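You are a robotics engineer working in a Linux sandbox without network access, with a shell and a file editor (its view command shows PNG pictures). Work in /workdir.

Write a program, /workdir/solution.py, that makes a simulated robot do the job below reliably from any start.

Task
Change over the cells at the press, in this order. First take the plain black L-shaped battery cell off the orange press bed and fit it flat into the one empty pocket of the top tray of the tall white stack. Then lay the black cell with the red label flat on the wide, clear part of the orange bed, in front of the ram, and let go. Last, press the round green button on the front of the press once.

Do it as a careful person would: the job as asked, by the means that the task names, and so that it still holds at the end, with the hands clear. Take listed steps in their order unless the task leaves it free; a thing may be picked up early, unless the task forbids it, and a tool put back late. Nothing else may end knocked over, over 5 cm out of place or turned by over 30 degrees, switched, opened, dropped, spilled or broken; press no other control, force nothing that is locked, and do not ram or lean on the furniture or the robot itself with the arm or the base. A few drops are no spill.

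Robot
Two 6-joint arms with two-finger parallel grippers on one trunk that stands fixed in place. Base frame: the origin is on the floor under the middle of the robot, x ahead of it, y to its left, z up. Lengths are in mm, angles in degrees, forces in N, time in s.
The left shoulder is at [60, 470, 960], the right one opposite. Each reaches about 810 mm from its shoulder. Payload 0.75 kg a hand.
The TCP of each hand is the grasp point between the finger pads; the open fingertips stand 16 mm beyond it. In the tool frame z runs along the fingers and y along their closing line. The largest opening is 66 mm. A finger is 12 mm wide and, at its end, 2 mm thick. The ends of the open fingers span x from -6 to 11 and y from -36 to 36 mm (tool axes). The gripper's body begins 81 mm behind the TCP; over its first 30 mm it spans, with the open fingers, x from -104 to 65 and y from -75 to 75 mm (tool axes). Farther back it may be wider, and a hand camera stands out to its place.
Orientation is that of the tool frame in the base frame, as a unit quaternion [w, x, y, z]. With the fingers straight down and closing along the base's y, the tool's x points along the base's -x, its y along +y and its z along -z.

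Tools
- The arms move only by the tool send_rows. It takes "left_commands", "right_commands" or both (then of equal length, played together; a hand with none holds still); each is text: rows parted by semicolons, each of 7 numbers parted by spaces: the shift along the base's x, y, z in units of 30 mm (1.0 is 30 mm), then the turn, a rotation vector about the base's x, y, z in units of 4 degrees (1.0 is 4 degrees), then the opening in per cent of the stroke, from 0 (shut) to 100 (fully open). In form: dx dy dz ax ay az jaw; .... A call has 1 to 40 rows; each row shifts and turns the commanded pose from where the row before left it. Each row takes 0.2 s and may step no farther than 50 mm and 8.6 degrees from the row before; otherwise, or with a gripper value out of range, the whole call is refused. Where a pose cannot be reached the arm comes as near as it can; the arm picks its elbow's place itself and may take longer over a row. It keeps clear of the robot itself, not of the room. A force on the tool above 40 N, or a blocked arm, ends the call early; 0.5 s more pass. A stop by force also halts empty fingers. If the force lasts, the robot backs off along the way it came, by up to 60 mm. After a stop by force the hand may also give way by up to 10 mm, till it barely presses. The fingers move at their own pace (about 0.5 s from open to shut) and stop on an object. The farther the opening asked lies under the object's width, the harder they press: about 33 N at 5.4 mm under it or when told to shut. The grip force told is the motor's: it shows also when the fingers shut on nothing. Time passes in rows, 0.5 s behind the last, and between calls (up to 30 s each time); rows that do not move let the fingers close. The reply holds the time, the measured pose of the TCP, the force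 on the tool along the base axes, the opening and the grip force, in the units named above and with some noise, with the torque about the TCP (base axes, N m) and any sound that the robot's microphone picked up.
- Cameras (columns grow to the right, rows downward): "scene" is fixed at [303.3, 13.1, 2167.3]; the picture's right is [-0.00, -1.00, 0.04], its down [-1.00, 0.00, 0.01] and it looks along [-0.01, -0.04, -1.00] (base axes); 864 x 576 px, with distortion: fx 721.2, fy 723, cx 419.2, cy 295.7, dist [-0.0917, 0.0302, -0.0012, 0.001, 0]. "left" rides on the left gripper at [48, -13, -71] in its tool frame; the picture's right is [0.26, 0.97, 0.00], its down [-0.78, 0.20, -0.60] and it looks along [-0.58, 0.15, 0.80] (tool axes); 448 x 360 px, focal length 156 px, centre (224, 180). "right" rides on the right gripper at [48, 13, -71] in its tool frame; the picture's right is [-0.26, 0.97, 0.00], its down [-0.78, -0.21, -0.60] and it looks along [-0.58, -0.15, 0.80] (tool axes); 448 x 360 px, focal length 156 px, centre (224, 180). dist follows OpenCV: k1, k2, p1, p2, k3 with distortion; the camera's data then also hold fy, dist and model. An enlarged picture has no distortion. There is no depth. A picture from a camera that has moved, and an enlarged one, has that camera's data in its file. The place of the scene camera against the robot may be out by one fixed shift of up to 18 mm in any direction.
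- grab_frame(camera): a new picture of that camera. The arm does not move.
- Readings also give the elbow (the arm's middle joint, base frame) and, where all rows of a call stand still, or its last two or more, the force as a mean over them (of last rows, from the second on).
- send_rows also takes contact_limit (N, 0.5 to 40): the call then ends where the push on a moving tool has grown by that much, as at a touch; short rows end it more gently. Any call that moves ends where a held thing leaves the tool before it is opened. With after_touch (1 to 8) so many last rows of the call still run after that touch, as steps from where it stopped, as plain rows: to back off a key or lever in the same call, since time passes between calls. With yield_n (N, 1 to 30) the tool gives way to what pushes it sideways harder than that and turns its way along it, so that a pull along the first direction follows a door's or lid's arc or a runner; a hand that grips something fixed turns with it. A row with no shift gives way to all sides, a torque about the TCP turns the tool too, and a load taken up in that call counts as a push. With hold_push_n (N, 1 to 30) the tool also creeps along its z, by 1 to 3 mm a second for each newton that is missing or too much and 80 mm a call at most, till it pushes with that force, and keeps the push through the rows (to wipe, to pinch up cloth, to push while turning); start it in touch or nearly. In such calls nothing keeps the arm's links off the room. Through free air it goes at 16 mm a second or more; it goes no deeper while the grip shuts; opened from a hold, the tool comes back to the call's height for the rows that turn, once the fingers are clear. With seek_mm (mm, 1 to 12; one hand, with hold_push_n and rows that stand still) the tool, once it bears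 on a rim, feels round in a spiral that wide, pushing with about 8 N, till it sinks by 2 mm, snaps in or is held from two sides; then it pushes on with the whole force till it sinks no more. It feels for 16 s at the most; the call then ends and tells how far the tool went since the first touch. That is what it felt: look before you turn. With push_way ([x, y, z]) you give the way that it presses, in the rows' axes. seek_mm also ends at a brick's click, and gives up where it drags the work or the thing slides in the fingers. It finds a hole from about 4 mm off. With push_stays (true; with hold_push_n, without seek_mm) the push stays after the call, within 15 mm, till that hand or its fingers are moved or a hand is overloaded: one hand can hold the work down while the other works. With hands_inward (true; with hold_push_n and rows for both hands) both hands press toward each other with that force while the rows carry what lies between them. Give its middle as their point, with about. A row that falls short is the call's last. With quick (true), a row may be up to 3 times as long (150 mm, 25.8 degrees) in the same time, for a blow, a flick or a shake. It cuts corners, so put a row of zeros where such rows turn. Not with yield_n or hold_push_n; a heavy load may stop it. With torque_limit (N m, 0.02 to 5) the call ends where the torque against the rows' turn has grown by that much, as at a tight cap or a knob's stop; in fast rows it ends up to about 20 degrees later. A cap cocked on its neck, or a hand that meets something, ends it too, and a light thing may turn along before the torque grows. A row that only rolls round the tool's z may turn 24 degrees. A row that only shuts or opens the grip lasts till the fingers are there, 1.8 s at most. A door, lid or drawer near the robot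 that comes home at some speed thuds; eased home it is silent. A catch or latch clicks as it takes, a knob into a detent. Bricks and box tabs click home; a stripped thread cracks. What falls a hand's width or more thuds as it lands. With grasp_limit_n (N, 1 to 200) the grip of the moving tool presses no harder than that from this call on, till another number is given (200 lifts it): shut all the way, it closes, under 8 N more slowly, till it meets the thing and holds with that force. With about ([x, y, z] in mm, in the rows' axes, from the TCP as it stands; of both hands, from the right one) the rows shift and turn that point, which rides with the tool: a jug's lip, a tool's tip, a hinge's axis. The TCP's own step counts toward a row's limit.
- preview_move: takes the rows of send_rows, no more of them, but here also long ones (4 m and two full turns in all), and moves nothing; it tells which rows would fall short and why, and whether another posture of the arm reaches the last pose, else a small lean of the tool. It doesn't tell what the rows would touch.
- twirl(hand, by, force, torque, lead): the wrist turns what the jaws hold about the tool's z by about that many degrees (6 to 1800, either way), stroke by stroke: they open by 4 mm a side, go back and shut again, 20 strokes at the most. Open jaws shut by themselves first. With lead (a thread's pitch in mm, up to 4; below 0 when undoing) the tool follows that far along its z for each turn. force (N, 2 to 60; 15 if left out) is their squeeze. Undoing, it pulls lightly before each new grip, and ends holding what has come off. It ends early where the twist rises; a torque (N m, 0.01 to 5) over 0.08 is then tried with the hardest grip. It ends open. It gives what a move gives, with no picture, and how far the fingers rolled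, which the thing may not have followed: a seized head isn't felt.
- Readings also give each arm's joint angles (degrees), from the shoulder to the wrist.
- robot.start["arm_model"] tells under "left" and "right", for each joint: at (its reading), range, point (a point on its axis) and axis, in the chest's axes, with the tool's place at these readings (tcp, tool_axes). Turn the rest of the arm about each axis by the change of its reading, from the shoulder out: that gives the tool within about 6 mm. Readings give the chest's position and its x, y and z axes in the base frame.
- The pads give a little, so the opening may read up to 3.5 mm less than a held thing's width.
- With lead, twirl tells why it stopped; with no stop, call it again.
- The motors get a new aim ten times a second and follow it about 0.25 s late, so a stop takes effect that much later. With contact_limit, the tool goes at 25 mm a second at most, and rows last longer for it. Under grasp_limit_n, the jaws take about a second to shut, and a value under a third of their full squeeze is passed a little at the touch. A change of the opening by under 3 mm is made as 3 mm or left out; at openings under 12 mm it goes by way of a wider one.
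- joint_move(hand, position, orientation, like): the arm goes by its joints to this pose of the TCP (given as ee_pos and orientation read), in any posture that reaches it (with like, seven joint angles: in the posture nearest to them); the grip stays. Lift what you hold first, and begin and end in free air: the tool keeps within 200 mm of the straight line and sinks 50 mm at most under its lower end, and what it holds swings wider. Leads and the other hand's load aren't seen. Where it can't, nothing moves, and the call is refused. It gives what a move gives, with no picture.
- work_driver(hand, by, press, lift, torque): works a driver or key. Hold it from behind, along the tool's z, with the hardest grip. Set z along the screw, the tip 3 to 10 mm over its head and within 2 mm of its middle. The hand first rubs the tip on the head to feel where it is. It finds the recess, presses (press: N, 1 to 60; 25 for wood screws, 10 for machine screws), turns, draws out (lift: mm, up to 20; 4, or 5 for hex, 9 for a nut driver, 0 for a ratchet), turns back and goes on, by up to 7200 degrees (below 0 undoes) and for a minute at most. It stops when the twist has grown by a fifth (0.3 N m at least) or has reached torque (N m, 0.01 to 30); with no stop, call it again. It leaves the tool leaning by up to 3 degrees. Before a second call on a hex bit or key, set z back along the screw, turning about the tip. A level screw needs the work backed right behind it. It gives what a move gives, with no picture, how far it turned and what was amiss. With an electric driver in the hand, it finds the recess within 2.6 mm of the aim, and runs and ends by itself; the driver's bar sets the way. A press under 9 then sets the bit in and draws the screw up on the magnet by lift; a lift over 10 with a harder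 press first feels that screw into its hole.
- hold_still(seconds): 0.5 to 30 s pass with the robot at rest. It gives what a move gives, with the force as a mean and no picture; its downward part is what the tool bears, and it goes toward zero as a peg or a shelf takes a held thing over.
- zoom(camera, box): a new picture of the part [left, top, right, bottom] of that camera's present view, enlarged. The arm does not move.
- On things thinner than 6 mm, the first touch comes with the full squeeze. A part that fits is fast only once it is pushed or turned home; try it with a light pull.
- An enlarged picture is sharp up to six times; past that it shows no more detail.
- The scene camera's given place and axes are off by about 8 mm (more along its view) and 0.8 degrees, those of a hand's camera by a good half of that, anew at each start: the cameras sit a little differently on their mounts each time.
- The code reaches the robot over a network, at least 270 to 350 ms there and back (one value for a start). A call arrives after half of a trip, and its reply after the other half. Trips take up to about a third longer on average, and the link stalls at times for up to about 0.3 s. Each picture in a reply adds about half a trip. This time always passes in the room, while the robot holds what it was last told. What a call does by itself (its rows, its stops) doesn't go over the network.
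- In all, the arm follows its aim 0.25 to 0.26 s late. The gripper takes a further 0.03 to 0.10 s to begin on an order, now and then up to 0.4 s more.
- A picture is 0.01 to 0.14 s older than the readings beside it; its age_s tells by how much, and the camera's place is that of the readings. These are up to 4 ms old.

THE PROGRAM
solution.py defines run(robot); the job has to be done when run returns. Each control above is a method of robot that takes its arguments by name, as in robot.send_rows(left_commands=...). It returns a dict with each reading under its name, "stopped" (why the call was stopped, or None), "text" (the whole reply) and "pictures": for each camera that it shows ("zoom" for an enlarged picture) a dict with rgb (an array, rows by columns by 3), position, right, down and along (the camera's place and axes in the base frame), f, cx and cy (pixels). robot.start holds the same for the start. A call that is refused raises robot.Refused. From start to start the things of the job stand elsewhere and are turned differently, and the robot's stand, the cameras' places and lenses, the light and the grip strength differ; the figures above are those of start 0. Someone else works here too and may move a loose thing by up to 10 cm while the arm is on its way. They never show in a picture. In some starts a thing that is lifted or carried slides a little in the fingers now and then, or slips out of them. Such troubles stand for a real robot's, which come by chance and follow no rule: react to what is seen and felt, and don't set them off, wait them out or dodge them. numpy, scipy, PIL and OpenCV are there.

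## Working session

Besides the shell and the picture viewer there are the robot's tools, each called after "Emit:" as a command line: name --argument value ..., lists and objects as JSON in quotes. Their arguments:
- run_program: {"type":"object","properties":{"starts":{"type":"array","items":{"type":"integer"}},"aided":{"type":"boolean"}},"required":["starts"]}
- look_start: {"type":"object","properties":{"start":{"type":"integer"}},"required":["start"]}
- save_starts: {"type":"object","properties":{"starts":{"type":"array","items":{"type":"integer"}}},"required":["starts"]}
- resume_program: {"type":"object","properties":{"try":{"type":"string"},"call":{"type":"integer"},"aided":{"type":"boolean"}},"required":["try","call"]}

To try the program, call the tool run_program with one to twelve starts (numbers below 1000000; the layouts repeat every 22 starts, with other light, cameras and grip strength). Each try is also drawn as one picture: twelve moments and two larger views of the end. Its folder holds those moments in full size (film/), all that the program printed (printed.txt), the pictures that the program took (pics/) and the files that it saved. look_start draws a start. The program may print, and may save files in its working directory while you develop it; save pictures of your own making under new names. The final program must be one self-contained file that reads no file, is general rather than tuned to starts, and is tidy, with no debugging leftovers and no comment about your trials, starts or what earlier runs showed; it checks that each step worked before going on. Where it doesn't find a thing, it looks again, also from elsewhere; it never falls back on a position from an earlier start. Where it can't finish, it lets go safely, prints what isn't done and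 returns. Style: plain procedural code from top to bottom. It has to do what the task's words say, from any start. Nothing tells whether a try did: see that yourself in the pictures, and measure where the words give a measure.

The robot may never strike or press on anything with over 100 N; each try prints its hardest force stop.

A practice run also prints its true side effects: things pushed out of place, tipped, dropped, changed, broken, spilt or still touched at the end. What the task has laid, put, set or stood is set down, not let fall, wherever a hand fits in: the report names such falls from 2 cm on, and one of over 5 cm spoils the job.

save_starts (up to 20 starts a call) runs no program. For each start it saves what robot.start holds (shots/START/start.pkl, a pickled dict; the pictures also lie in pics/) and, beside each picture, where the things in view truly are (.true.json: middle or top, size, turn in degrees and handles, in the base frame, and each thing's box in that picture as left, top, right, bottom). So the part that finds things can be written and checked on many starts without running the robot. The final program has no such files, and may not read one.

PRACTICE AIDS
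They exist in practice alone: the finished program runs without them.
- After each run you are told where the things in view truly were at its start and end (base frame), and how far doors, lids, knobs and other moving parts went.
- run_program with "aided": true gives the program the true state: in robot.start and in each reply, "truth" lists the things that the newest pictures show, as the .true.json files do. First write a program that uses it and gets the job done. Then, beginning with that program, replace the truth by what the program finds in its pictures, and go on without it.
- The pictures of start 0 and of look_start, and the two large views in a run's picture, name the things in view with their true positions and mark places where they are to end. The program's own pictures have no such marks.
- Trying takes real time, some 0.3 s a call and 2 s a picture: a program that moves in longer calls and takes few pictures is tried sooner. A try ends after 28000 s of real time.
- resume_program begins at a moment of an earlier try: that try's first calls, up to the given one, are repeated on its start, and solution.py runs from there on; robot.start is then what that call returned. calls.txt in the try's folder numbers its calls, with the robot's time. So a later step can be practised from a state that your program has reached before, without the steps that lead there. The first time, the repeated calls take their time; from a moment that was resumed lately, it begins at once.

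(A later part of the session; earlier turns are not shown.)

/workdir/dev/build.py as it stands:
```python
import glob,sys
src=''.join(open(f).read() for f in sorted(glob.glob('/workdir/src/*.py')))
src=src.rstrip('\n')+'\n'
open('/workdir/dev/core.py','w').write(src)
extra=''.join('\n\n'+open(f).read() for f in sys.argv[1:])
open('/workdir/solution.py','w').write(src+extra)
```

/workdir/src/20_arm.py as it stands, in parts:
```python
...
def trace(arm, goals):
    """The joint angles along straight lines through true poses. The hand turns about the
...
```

View /workdir/v/a.png

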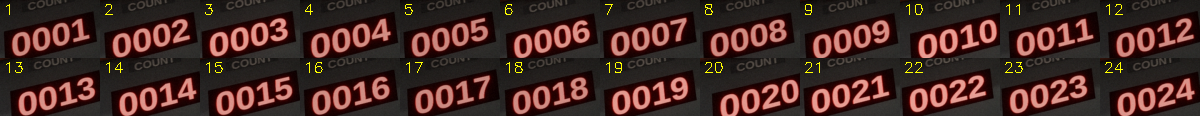

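```bash
cd /workdir; python3 dev/build.py; sed -n '/calibrate_camera/,$p' runs/022_start22/trace.txt | awk '$1>=44 || $1=="STOP" || $1=="SOUND"' | cut -c1-170 | head -50; ls runs/022_start22 runs/022_start22/film
```

```text
 44 calibrate_camera True [ 49.3 14.4 -71.9] 0.81/58
 45 move@116 r [ 330. -540. 1060. -0. -0. -0.] miss [ 3.3 3.4 11.1 -0. -0.7 -0. ] w 66.0 e101 F [-8. 0. -6.]
 46 measure_cell [ 405.2 -350.1 755.7 -90.1 -0. -0.6] 0.98/98
 46 match_cell bench [ 405.2 -350.1 755.7 -90.1 -0. -0.6] 0.84
 46 measure_cell None 0.33/33
 46 measure_cell None 0.55/55
 46 measure_cell None 0.39/37
 46 measure_cell None 0.39/39
 46 match_cell bed None 0.0
 47 move@124 r [ 378.3 -359.4 861.9 19.2 -14. -4.9] miss [-5.3 -3.5 -0.7 -0.2 0.3 -0.2] w 66.0 e133 F [ 0. -2. 7.]
 48 fix bench True [ 14.8 -12.1 -2. -3.1 -1.3 0.2] False
 48 measure_cell [ 409.6 -353.1 760.4 -91.9 -1.5 0.1] 1.00/100
 48 match_cell bench [ 409.6 -353.1 760.4 -91.9 -1.5 0.1] 0.87
 48 plan_grip 0.1 48.0 [438. -12. 875. -90. 0. 0.] 180 8 0
 49 move@130 r [ 397. -352.7 797.3 88.1 -1.7 -7.9] miss [-2.2 0.8 -1. 0.9 1.4 -0.2] w 66.0 e123 F [2. 0. 7.]
 50 fix bench True [ 14.8 -12.1 -2. -3.1 -1.3 0.2] False
 50 measure_cell [ 409.1 -353.1 759. -92.4 -1.2 0.5] 1.00/100
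 51 move@133 r [ 396.6 -352.6 770.9 87.6 -1.5 -7.5] miss [-0.3 0.4 -0.6 0.2 0. 0.4] w 48.0 e124 F [2. 0. 6.]
 52 fix bench True [ 14.8 -12.1 -2. -3.1 -1.3 0.2] False
 52 measure_cell [ 408.1 -353.1 758.7 -92.4 -1.7 0.6] 1.00/100
 53 move@136 rT [ 395.5 -352.5 758.5 87.6 -2.1 -7.4] miss [ 1.1 -0.7 1.7 0. -0.1 0.1] w 47.6 e124 F [ 4. -1. 14.]
 54 fix bench True [ 14.8 -12.1 -2. -3.1 -1.3 0.2] False
 54 measure_cell [ 408.1 -353.1 758.5 -92.5 -2.  0.8] 1.00/97
 55 move@138 rT [ 395.6 -352.5 756.3 87.5 -2.3 -7.2] miss [ 1.6 -0.5 3.6 -0.2 -0.1 -0. ] w 46.8 e124 F [ 0. -4. 21.]
 56 fix bench True [ 14.8 -12.1 -2. -3.1 -1.3 0.2] False
 56 measure_cell [ 408.2 -353.2 758.4 -92.5 -2.  1. ] 1.00/97
 57 move@141 r [ 397.2 -353.1 759.8 87.4 -2.4 -7. ] miss [-0.6 0.1 0.3 0. 0. 0. ] w 47.6 e124 F [-6. -3. 9.]
 58 set_opening@142 0 34.8 33.3
 59 move@145 r [ 397.3 -353. 795. 87.4 -2.6 -7. ] miss [0.5 1.5 0.9 0.1 0.1 0.2] w 34.8 e123 F [ 0. 1. -11.]
 59 pick True
 STOP 60 stopped in row 14 right hand: the held thing left the tool; the commanded pose is now the measured one
 SOUND 60 heard: thud thud
 60 move@149 r [426.5 -12.4 912.1 90. -0. -8. ] miss [ -11.4 -152.6 -6.5 -0.6 0.2 0.3] w 0.0 e88 F [-3. -3. -2.]
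 61 set_opening@151 40.0 40.0 0.2
 62 move@153 r [ 415.2 -165. 940.6 90.3 0.2 -7.4] miss [ 0.7 0.8 -4.5 -0.1 0.2 0. ] w 40.0 e84 F [ 2. 1. -8.]
 63 set_opening@155 66.0 66.0 0.0
 63 put False
 64 move@163 r [ 330. -540. 1060. -0. -0. -0.] miss [ 2.2 -0. 6.3 -0.8 0.4 0.1] w 66.0 e102 F [-10. 3. -8.]
 65 measure_cell None 0.59/59
 65 measure_cell None 0.69/69
 65 measure_cell None 0.49/49
 65 measure_cell None 0.37/34
 65 match_cell bench None 0.0
 65 measure_cell None 0.33/33
 65 measure_cell None 0.54/54
 65 measure_cell None 0.39/37
 65 measure_cell None 0.39/39
 65 match_cell bed None 0.0
 66 measure_cell None 0.61/61
 66 measure_cell None 0.66/66
runs/022_start22:
calls.txt
film
film.png
log.pkl
pics
printed.txt
solution.py
trace.txt

runs/022_start22/film:
00_0s.png
01_15s.png
02_28s.png
03_45s.png
04_56s.png
05_71s.png
06_92s.png
07_116s.png
08_130s.png
09_149s.png
10_176s.png
11_190s.png
```

View /workdir/runs/022_start22/film.png

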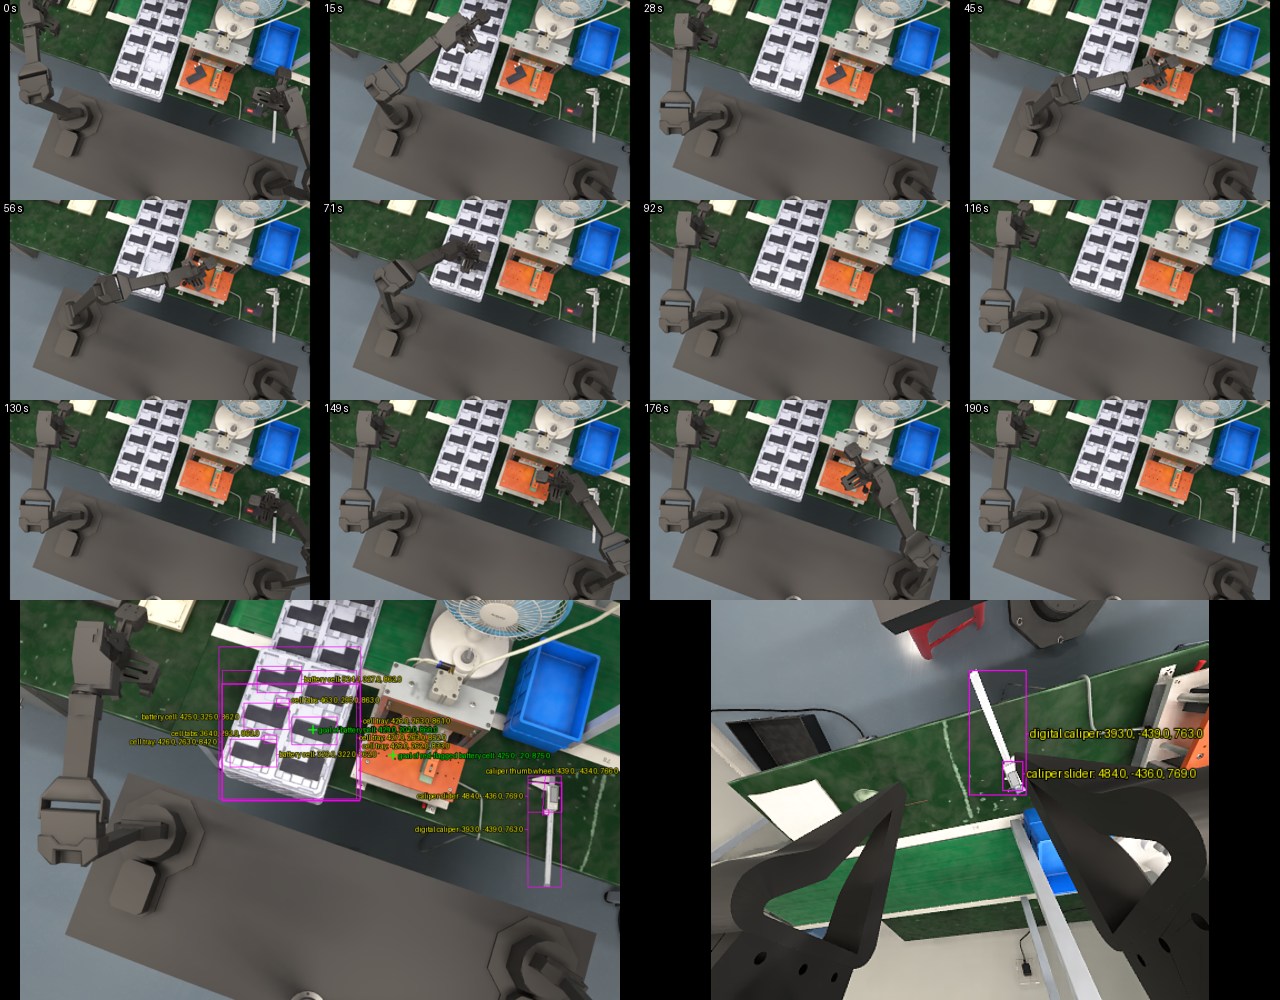

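```bash
cd /workdir; cat > dev/t26.py <<'E'
import glob,re,sys
for d in sorted(sum([glob.glob(f'runs/{r}_*') for r in sys.argv[1:]],[])):
    try: L=open(d+'/trace.txt').read().split('\n')
    except Exception: continue
    plan=None;last=None;grip=None
    for i,l in enumerate(L):
        w=l.split()
        if len(w)<2: continue
        if w[1]=='plan_grip': plan=w[-3:]
        if w[1]=='measure_cell' and w[2]!='None': cell=[float(x) for x in re.findall(r'-?\d+\.\d*',l.split('[')[1].split(']')[0])]
        if w[1].startswith('move'):
            b=re.findall(r'\[([^\]]*)\]',l); last=([float(x) for x in b[0].split()],[float(x) for x in b[1].split()],w[1].split('@')[1],w[2])
        if w[1].startswith('set_opening') and w[2]=='0' and plan:
            grip=dict(run=d[5:],call=w[0],arm=last[3],plan=plan,w=w[3],f=w[4],t=int(w[1].split('@')[1]),z=round(last[0][2]+last[1][2]-cell[2],1),tilt=[round(a-b,1) for a,b in zip(last[0][4:],cell[4:])]);plan=None;slip=''
        if w[0]=='STOP' and 'left the tool' in l and grip:
            n=[x for x in L[i:i+4] if ' move' in x][0]; b=re.findall(r'\[([^\]]*)\]',n)
            p=[round(float(x)+float(y)) for x,y in zip(b[0].split()[:3],b[1].split()[:3])]
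            slip='SLIP row %s dt %d at %s'%(w[5],int(n.split()[1].split('@')[1])-grip['t'],p)
        if grip and (w[1]=='put' or w[1]=='pick' and w[2]=='False'):
            print(*[grip[k] for k in('run','call','arm')],','.join(grip['plan']),'w',grip['w'],'f',grip['f'],'z',grip['z'],w[1],w[2],slip); grip=None
E
python3 dev/t26.py 011 012 013 014 015 017 019 022 | awk '{print}' | cut -c1-110
```

```text
Traceback (most recent call last):
  File "/workdir/dev/t26.py", line 12, in <module>
    b=re.findall(r'\[([^\]]*)\]',l); last=([float(x) for x in b[0].split()],[float(x) for x in b[1].split()],w[1].split('@')[1],w[2])
                                                                                                             ~~~~~~~~~~~~~~~^^^
IndexError: list index out of range
```

```bash
cd /workdir; sed -i "s/w\[1\].split('@')\[1\],w\[2\])/0,w[2])/; s/t=int(w\[1\].split('@')\[1\])/t=T[int(w[0])]/; s/int(n.split()\[1\].split('@')\[1\])-grip\['t'\]/T[int(w[1])]-grip['t']/; s/    plan=None;last=None;grip=None/    plan=None;last=None;grip=None;T={int(x.split()[0]):float(x.split()[1]) for x in open(d+'\/calls.txt') if x[0].isdigit()}/; s/dt %d/dt %.1f/" dev/t26.py; python3 dev/t26.py 011 012 013 014 015 017 019 022 | cut -c1-110
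```

```text
012_start0 20 lT 0,15,-4.5 w 34.9 f 32.9 z 3.0 put True 
012_start0 48 rT 180,8,0 w 34.9 f 33.1 z 2.2 put True 
012_start2 19 lT 0,15,0 w 35.1 f 25.7 z 2.7 put True 
012_start2 58 rT 180,22,-4.5 w 34.8 f 25.2 z 3.9 put True 
012_start8 28 lT 180,22,0 w 34.9 f 31.3 z 4.2 put True 
012_start8 59 rT 180,22,0 w 41.0 f 0.0 z 3.2 pick False 
012_start8 70 rT 180,22,-4.5 w 34.9 f 30.8 z 3.4 put True 
012_start9 62 lT 180,28,0 w 35.0 f 33.1 z 5.2 put False SLIP row 8 dt 5.5 at [398, 208, 919]
013_start1 22 l 0,22,0 w 35.0 f 32.8 z 3.7 put True 
013_start1 52 r 180,8,0 w 35.0 f 33.3 z 1.8 put True 
013_start10 24 l 180,0,0 w 35.0 f 33.2 z 1.9 put False SLIP row 18 dt 7.5 at [400, 246, 920]
013_start10 42 l 0,8,0 w 35.0 f 33.2 z -0.8 put True 
013_start10 108 r 0,-22,0 w 34.6 f 33.0 z 3.0 put False SLIP row 8 dt 5.5 at [370, -217, 909]
013_start10 127 r 0,-22,0 w 35.0 f 32.9 z -0.2 put False SLIP row 7 dt 5.0 at [404, -246, 906]
013_start11 22 l 180,8,0 w 35.0 f 32.7 z 3.2 put True 
013_start11 54 r 180,22,0 w 34.7 f 33.4 z 4.7 put True 
013_start12 22 l 0,22,0 w 35.0 f 32.8 z 3.4 put True 
013_start12 66 r 180,28,-4.5 w 34.8 f 33.3 z 4.0 put True 
013_start3 22 l 180,-8,0 w 35.0 f 32.7 z 3.3 put True 
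013_start3 55 r 180,22,0 w 34.7 f 33.3 z 3.0 put True 
013_start4 22 l 0,15,0 w 34.9 f 33.4 z 2.8 put True 
013_start4 59 r 180,22,0 w 34.6 f 33.1 z 3.5 put True 
013_start5 22 l 0,8,-9 w 34.8 f 32.8 z 2.8 put True 
013_start5 60 r 180,22,0 w 34.8 f 32.4 z 5.1 put True 
013_start6 22 l 0,8,0 w 35.0 f 33.7 z 2.1 put True 
013_start6 53 r 180,22,0 w 35.0 f 32.9 z 3.4 put True 
013_start7 23 l 0,8,0 w 34.9 f 32.9 z 2.7 pick False SLIP row 4 dt 2.0 at [405, -4, 907]
013_start7 38 l 180,0,0 w 34.9 f 32.6 z 2.8 put True 
013_start7 59 l 180,8,0 w 0.0 f 24.6 z 2.5 pick False 
013_start7 82 r 180,8,0 w 34.9 f 33.4 z 2.3 put True 
013_start9 22 l 180,28,-9 w 34.8 f 33.3 z 5.8 put True 
013_start9 76 r 180,22,-4.5 w 34.8 f 32.4 z 3.1 put True 
019_start10 22 l 180,0,0 w 35.0 f 32.8 z 2.1 put True 
019_start10 52 l 0,8,0 w 0.0 f 24.8 z 5.4 pick False 
019_start10 76 r 180,28,0 w 34.6 f 33.0 z 3.3 put True 
019_start11 22 l 180,8,0 w 35.0 f 33.1 z 3.1 put True 
019_start11 61 r 180,22,0 w 34.7 f 33.6 z 3.8 put True 
019_start13 23 l 180,0,0 w 35.1 f 21.6 z 1.9 put False SLIP row 12 dt 6.3 at [405, 224, 916]
019_start13 41 l 0,8,0 w 35.1 f 22.1 z 0.1 pick False SLIP row 5 dt 2.2 at [406, 229, 902]
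019_start13 54 l 180,8,0 w 35.1 f 21.5 z -0.9 put True 
019_start13 91 r 180,22,0 w 35.1 f 21.7 z 3.4 put False SLIP row 13 dt 6.3 at [387, -150, 912]
019_start13 108 r 180,22,0 w 35.1 f 21.6 z -0.6 put True 
019_start14 25 l 0,-8,-9 w 35.0 f 28.2 z 2.0 put True 
019_start14 59 r 180,22,0 w 34.8 f 28.2 z 3.1 put True 
019_start15 22 l 180,8,-4.5 w 35.0 f 32.7 z 3.6 put True 
019_start15 49 l 0,8,0 w 0.0 f 26.0 z 6.0 pick False 
019_start15 75 r 180,22,0 w 35.0 f 33.0 z 3.0 put True 
019_start16 22 l 180,0,0 w 35.0 f 25.9 z 3.2 put True 
019_start16 65 r 180,22,-4.5 w 34.8 f 25.6 z 4.0 put True 
022_start17 22 l 180,22,0 w 34.8 f 33.5 z 4.4 put True 
022_start17 54 r 180,22,0 w 34.8 f 33.0 z 3.2 put True 
022_start18 22 l 0,8,0 w 35.0 f 23.3 z 4.9 put True 
022_start18 54 r 180,22,0 w 35.0 f 23.2 z 2.9 put True 
022_start19 22 l 0,-8,0 w 34.9 f 32.8 z 4.0 put True 
022_start19 54 r 180,22,0 w 34.9 f 33.0 z 3.6 put True 
022_start20 22 l 180,-8,0 w 34.9 f 32.7 z 4.4 put True 
022_start20 58 r 180,22,0 w 34.9 f 33.0 z 3.3 put True 
022_start21 23 l 0,-8,0 w 35.0 f 27.0 z 3.0 put True 
022_start21 55 r 180,22,0 w 35.0 f 27.0 z 3.2 put True 
022_start22 23 l 0,22,0 w 34.8 f 33.4 z 3.6 put True 
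022_start22 58 r 180,8,0 w 34.8 f 33.3 z 1.7 put False SLIP row 14 dt 6.7 at [415, -165, 906]
022_start23 30 l 0,28,0 w 34.9 f 30.0 z 4.4 put True 
022_start23 65 l 0,8,9 w 34.8 f 29.8 z 5.2 put True 
022_start23 97 r 180,8,0 w 34.9 f 29.5 z 1.9 pick False SLIP row 6 dt 2.5 at [380, -350, 796]
022_start23 112 r 180,15,0 w 34.9 f 30.1 z 2.4 put False SLIP row 18 dt 7.2 at [405, -80, 906]
022_start23 130 r 180,8,-4.5 w 35.0 f 29.7 z 0.9 put True 
022_start29 25 l 0,8,0 w 35.0 f 32.9 z 2.6 put True 
022_start29 55 r 180,8,0 w 35.0 f 32.7 z 1.9 put True 
```

```bash
cd /workdir; awk '($1>=11 && $1<=76) || ($1=="STOP" || $1=="SOUND") && $2<77' runs/022_start23/trace.txt | cut -c1-150 | grep -v "measure_cell None"
```

```text
 12 move@41 l [412.7 20.4 974.2 -51.9 -9.2 11.7] miss [-3.3 -1. -9. 0.5 0.1 -0.3] w 66.0 e60 F [ 2. -4. 7.]
 13 fix bed True [ -7.9 -14.5 -0.3 -1. -0.1 2.8] 0.94/205
 13 measure_cell [428.5 -0.5 872.4 -0.6 -0.3 -1.5] 1.00/100
 13 match_cell bed [428.5 -0.5 872.4 -0.6 -0.3 -1.5] 0.83
 13 plan_grip 1.3 48.0 [427.1 187. 860. -89. 0. 0. ] 0 22 0
 14 move@47 l [428.3 -13.1 910.4 -0.6 -21.8 -1.2] miss [ 1.8 2.9 -4.9 1.6 -0.8 0.4] w 66.0 e45 F [ 1. -2. 4.]
 15 fix bed True [ -6.4 -14.3 -0.9 -1.9 0.2 2.5] 1.00/83
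 16 move@50 l [431.9 -9.8 940.1 -0.4 -22.3 -1.9] miss [-0.2 -1.1 1.2 -0.3 0.2 -0.1] w 66.0 e38 F [-16. 25. -6.]
 17 set_opening@51 66.0 66.0 0.1
 17 pick False
 18 fix bed True [ -5.9 -14.8 -0.8 -1.7 0.3 2.4] 0.91/134
 19 move@57 l [410.9 21.9 978.7 -51.9 -9.1 11.7] miss [ 0.6 -1.1 1.3 -0.1 1.5 0.5] w 66.0 e53 F [-16. 19. -7.]
 20 fix bed True [ -9.1 -14.7 -0.3 -1. -0.4 2.7] 0.88/194
 20 measure_cell [402.5 -45.3 868.5 -1.3 -0.2 -0.2] 0.87/81
 20 match_cell bed [402.5 -45.3 868.5 -1.3 -0.2 -0.2] 0.81
 20 plan_grip 2.4 48.0 [427.1 187. 860. -89. 0. 0. ] 0 28 0
 21 move@63 l [402.2 -57.8 907.3 -1.3 -27.1 0.4] miss [-0.3 1.8 -2.4 1.9 -0.9 -0.2] w 66.0 e39 F [-13. 26. -3.]
 22 fix bed True [ -8.4 -13.7 -1. -2.2 -0.3 2.2] 0.95/150
 22 measure_cell [400.5 -41.7 873.1 -0.7 -0.9 -0.2] 1.00/100
 23 move@66 l [400.3 -54.2 886.9 -0.7 -27.7 0.1] miss [-0.2 0. -2.3 0.4 -0. -0.6] w 48.0 e43 F [ 14. -30. 1.]
 24 fix bed True [ -8.3 -13.5 -1.1 -2.1 -0.4 2.3] 1.00/136
 24 measure_cell [400.4 -41.5 873.3 -0.7 -1. -0.1] 1.00/95
 25 move@68 lT [400.1 -54. 875.1 -0.7 -27.8 0.2] miss [ 0.6 0.9 2.8 -0.5 -0.5 0.3] w 47.8 e46 F [ 10. -23. 7.]
 26 fix bed True [ -8.5 -13.7 -1.3 -2. -0.5 2.3] 0.92/116
 26 measure_cell [400.2 -41.8 873.5 -0.6 -1.1 0. ] 1.00/93
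 27 move@71 lT [400. -54.3 873.3 -0.6 -27.8 0.3] miss [ 0.5 0.9 4.5 -0.2 -0.5 0.3] w 48.0 e46 F [-6. 12. 2.]
 28 fix bed True [ -8.6 -14. -1.3 -2. -0.4 2.3] 0.91/116
 28 measure_cell [400.2 -42.1 873.5 -0.6 -1.1 -0. ] 1.00/94
 29 move@74 l [400.6 -53.7 877.8 -0.3 -28.2 0.4] miss [ 0.1 0. 0.1 -0.1 0. 0.2] w 48.1 e46 F [-2. 2. 2.]
 30 set_opening@75 0 34.9 30.0
 31 move@78 l [400.9 -53.6 912.9 -0. -28.3 0.5] miss [ 1.7 0.1 0.9 -0.1 -0.1 0.6] w 34.9 e40 F [ 1. 1. -7.]
 31 pick True
 32 move@85 l [415.5 186.1 899.5 -88.4 -0.4 27.3] miss [-3.1 0.6 7.1 -0.2 3. -0.4] w 34.9 e101 F [ 3. -1. 5.]
 33 fix tray True [ 0.2 -13.5 1.6 -0.7 1.3 2.3] 0.90/132
 34 move@88 l [414.5 186.1 876.4 -88.5 -0.4 27.3] miss [-0.9 -0.2 0.8 -0. 0.4 -0. ] w 34.8 e106 F [4. 1. 5.]
 35 fix tray True [ 0.9 -12.4 1.4 -0.7 1.5 2.1] 0.81/88
 36 move@90 l [414.4 186.1 877.1 -89. -0.3 31.1] miss [ 2.1 -0.1 1.5 0.2 -0.7 0.3] w 34.8 e108 F [14. -7. -4.]
 37 fix tray True [ 1.1 -11.3 1.6 -0.8 1.7 2. ] 0.76/84
 38 move@93 l [414.5 186.1 877.1 -89. -0.3 31.2] miss [-2.6 -0.1 -2.7 0. 0.5 -0.2] w 34.8 e109 F [1. 1. 4.]
 39 fix tray True [ 1.2 -11.4 1.5 -0.7 1.6 2. ] 0.81/83
 40 move@96 l [414.4 186. 877. -89.2 -0.1 31.3] miss [ 1.7 -1.3 2.3 -0.4 -0.1 -0.1] w 34.8 e108 F [-5. 1. -3.]
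 41 fix tray True [ 1.4 -11.9 1.8 -0.8 1.6 2. ] 0.82/91
 42 move@98 l [414.4 186.1 877. -89.1 -0.1 31.2] miss [-0.8 1.4 -0.2 0.1 -0.2 -0.1] w 34.8 e109 F [12. -5. -5.]
 43 fix tray True [ 1.2 -11.3 1.6 -0.7 1.6 2. ] 0.77/85
 44 move@101 l [414.4 186.1 877.1 -89.1 -0.1 31.2] miss [-0.1 0.1 -2.4 0. 0.1 -0.1] w 34.8 e108 F [-13. 6. -0.]
 45 fix tray True [ 1.3 -11.6 1.6 -0.6 1.6 2. ] 0.80/82
 46 move@104 lT [414.4 186. 863.5 -89.4 0.2 31.4] miss [ 0.4 -1.6 7.9 -0.4 -0.1 0.6] w 34.8 e109 F [ 2. -1. 11.]
 47 fix tray True [ 1.1 -10.9 1.4 -0.7 1.6 1.9] 0.79/78
 48 move@106 lT [414.5 185.8 863.5 -89.4 0.2 31. ] miss [ 1.3 -1.4 4.5 -0.4 0. 0.4] w 34.8 e108 F [-12. 8. 6.]
 49 fix tray True [ 1.1 -10.9 1.3 -0.7 1.6 1.9] 0.79/75
 50 move@109 lT [414.3 185.6 863.9 -89.7 0.7 28.4] miss [ 1.6 -1.4 3.5 -0.4 -0.4 0.7] w 34.8 e107 F [-9. 6. 3.]
 51 fix tray True [ 0.9 -11.5 1.6 -0.6 1.6 1.8] 0.80/73
 52 set_opening@111 40.0 39.8 0.6
 53 move@113 l [414.6 183.3 902.7 -89.6 0.5 28.4] miss [ 1.2 -0.7 3. -0.3 -0.4 0.4] w 39.8 e104 F [ -1. 1. -10.]
 54 set_opening@115 66.0 65.8 0.0
 54 put True
 55 fix tray True [ -0.9 -12.8 2.4 -1.1 1.2 2.2] 0.83/133
 55 measure_cell [427.2 182.2 863.1 -88.5 0.1 5.3] 0.83/82
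 55 lies_in_pocket False [ 4.8 0.1 3.1 0.5 -5.3 0.2]
 55 plan_grip 1.0 66.0 [427.1 187. 860. -89. 0. 0. ] 0 8 9
 56 move@119 l [423.7 182.4 900.3 -88.5 -0.1 13.2] miss [-3. 0.4 -5.8 0.3 0.7 -0.2] w 65.8 e94 F [-2. 3. 4.]
 57 fix tray True [ -1.4 -14. 1.7 -0.9 0.7 2.5] 0.90/110
 57 measure_cell [427.3 182.7 863.3 -88.1 -1.5 5.1] 0.83/83
 58 move@121 l [423.7 182.8 875.4 -88.1 -1.8 12.9] miss [ 2.2 -0.5 2.3 0.1 -0.3 0.3] w 65.8 e96 F [ 4. -2. 6.]
 59 fix tray True [ -1.4 -13.7 1.4 -1. 0.6 2.4] 0.87/84
 59 measure_cell [427.5 182.8 863.2 -88.3 -0.8 5. ] 0.91/91
 60 move@124 lT [424. 182.9 863.4 -88.3 -1.1 12.9] miss [ 1.2 0.1 4.5 -0.5 -0.6 0. ] w 65.6 e97 F [-4. 2. 8.]
 61 fix tray True [ -1.1 -13.8 1.3 -0.8 0.6 2.2] 0.89/76
 61 measure_cell [427.6 182.8 863.1 -88.5 -0.2 4.8] 0.87/87
 62 move@127 lT [424.1 182.9 861.3 -88.5 -0.4 12.7] miss [ 2.3 -0.8 6.7 -0.5 -0.9 0.1] w 65.5 e96 F [-14. 9. 5.]
 63 fix tray True [ -1.6 -13.2 1.2 -0.9 0.6 2.3] 0.87/76
 63 measure_cell [427.6 182.8 863.1 -88.5 -0. 4.9] 0.91/91
 64 move@129 l [426.2 182.4 867.9 -88.3 -1.4 13.3] miss [ 0. -0.5 0.4 -0. 0.2 0.1] w 65.8 e96 F [-11. 8. 0.]
 65 set_opening@131 0 34.8 29.8
 66 move@133 l [425.9 180.6 903.1 -88.4 -1.4 13.3] miss [-0.1 -1. 1.1 -0.2 0.3 -0.3] w 34.8 e93 F [ -2. -0. -10.]
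 66 pick True
 67 move@136 l [416.6 185.5 900.1 -88.8 -1.1 8.5] miss [-0.7 2.1 -3.2 0.1 0.2 0.2] w 34.8 e94 F [-5. 2. 2.]
 68 fix tray True [-12.7 -13.9 -1.6 0.5 -0.6 1.7] 0.71/106
 69 move@138 l [414.4 185.1 877.2 -89.8 -1. 8. ] miss [ 2. 0.7 2. 0.3 -0.4 0.4] w 34.8 e92 F [-13. 8. -0.]
 70 fix tray True [-10.6 -12.2 1.3 -0.8 1.1 1.1] 0.76/93
 71 move@141 l [414.4 185. 877.2 -89.9 -1. 8.1] miss [-0.2 -1.1 0.4 -0.1 0.1 -0.3] w 34.8 e93 F [ 15. -10. -2.]
 72 fix tray True [-10.9 -12.1 1.6 -0.8 1. 1.1] 0.82/94
 73 move@144 lT [414.4 185. 863.6 -89.9 -1.4 8.3] miss [ 0.3 2.2 1.3 -0.2 -0.4 -0.2] w 34.8 e96 F [ 2. -3. 9.]
 74 fix tray True [-11. -12.2 1.5 -0.8 1. 1. ] 0.87/82
 75 set_opening@146 40.0 39.8 0.2
 76 move@148 l [414.6 187.1 899.7 -90. -1.6 8.4] miss [ 0.7 -0.5 0.4 -0.3 -0.3 -0.2] w 39.8 e93 F [-1. 1. -8.]
```

```bash
cd /workdir; python3 dev/build.py dev/wrap.py
```

```text
(no output)
```

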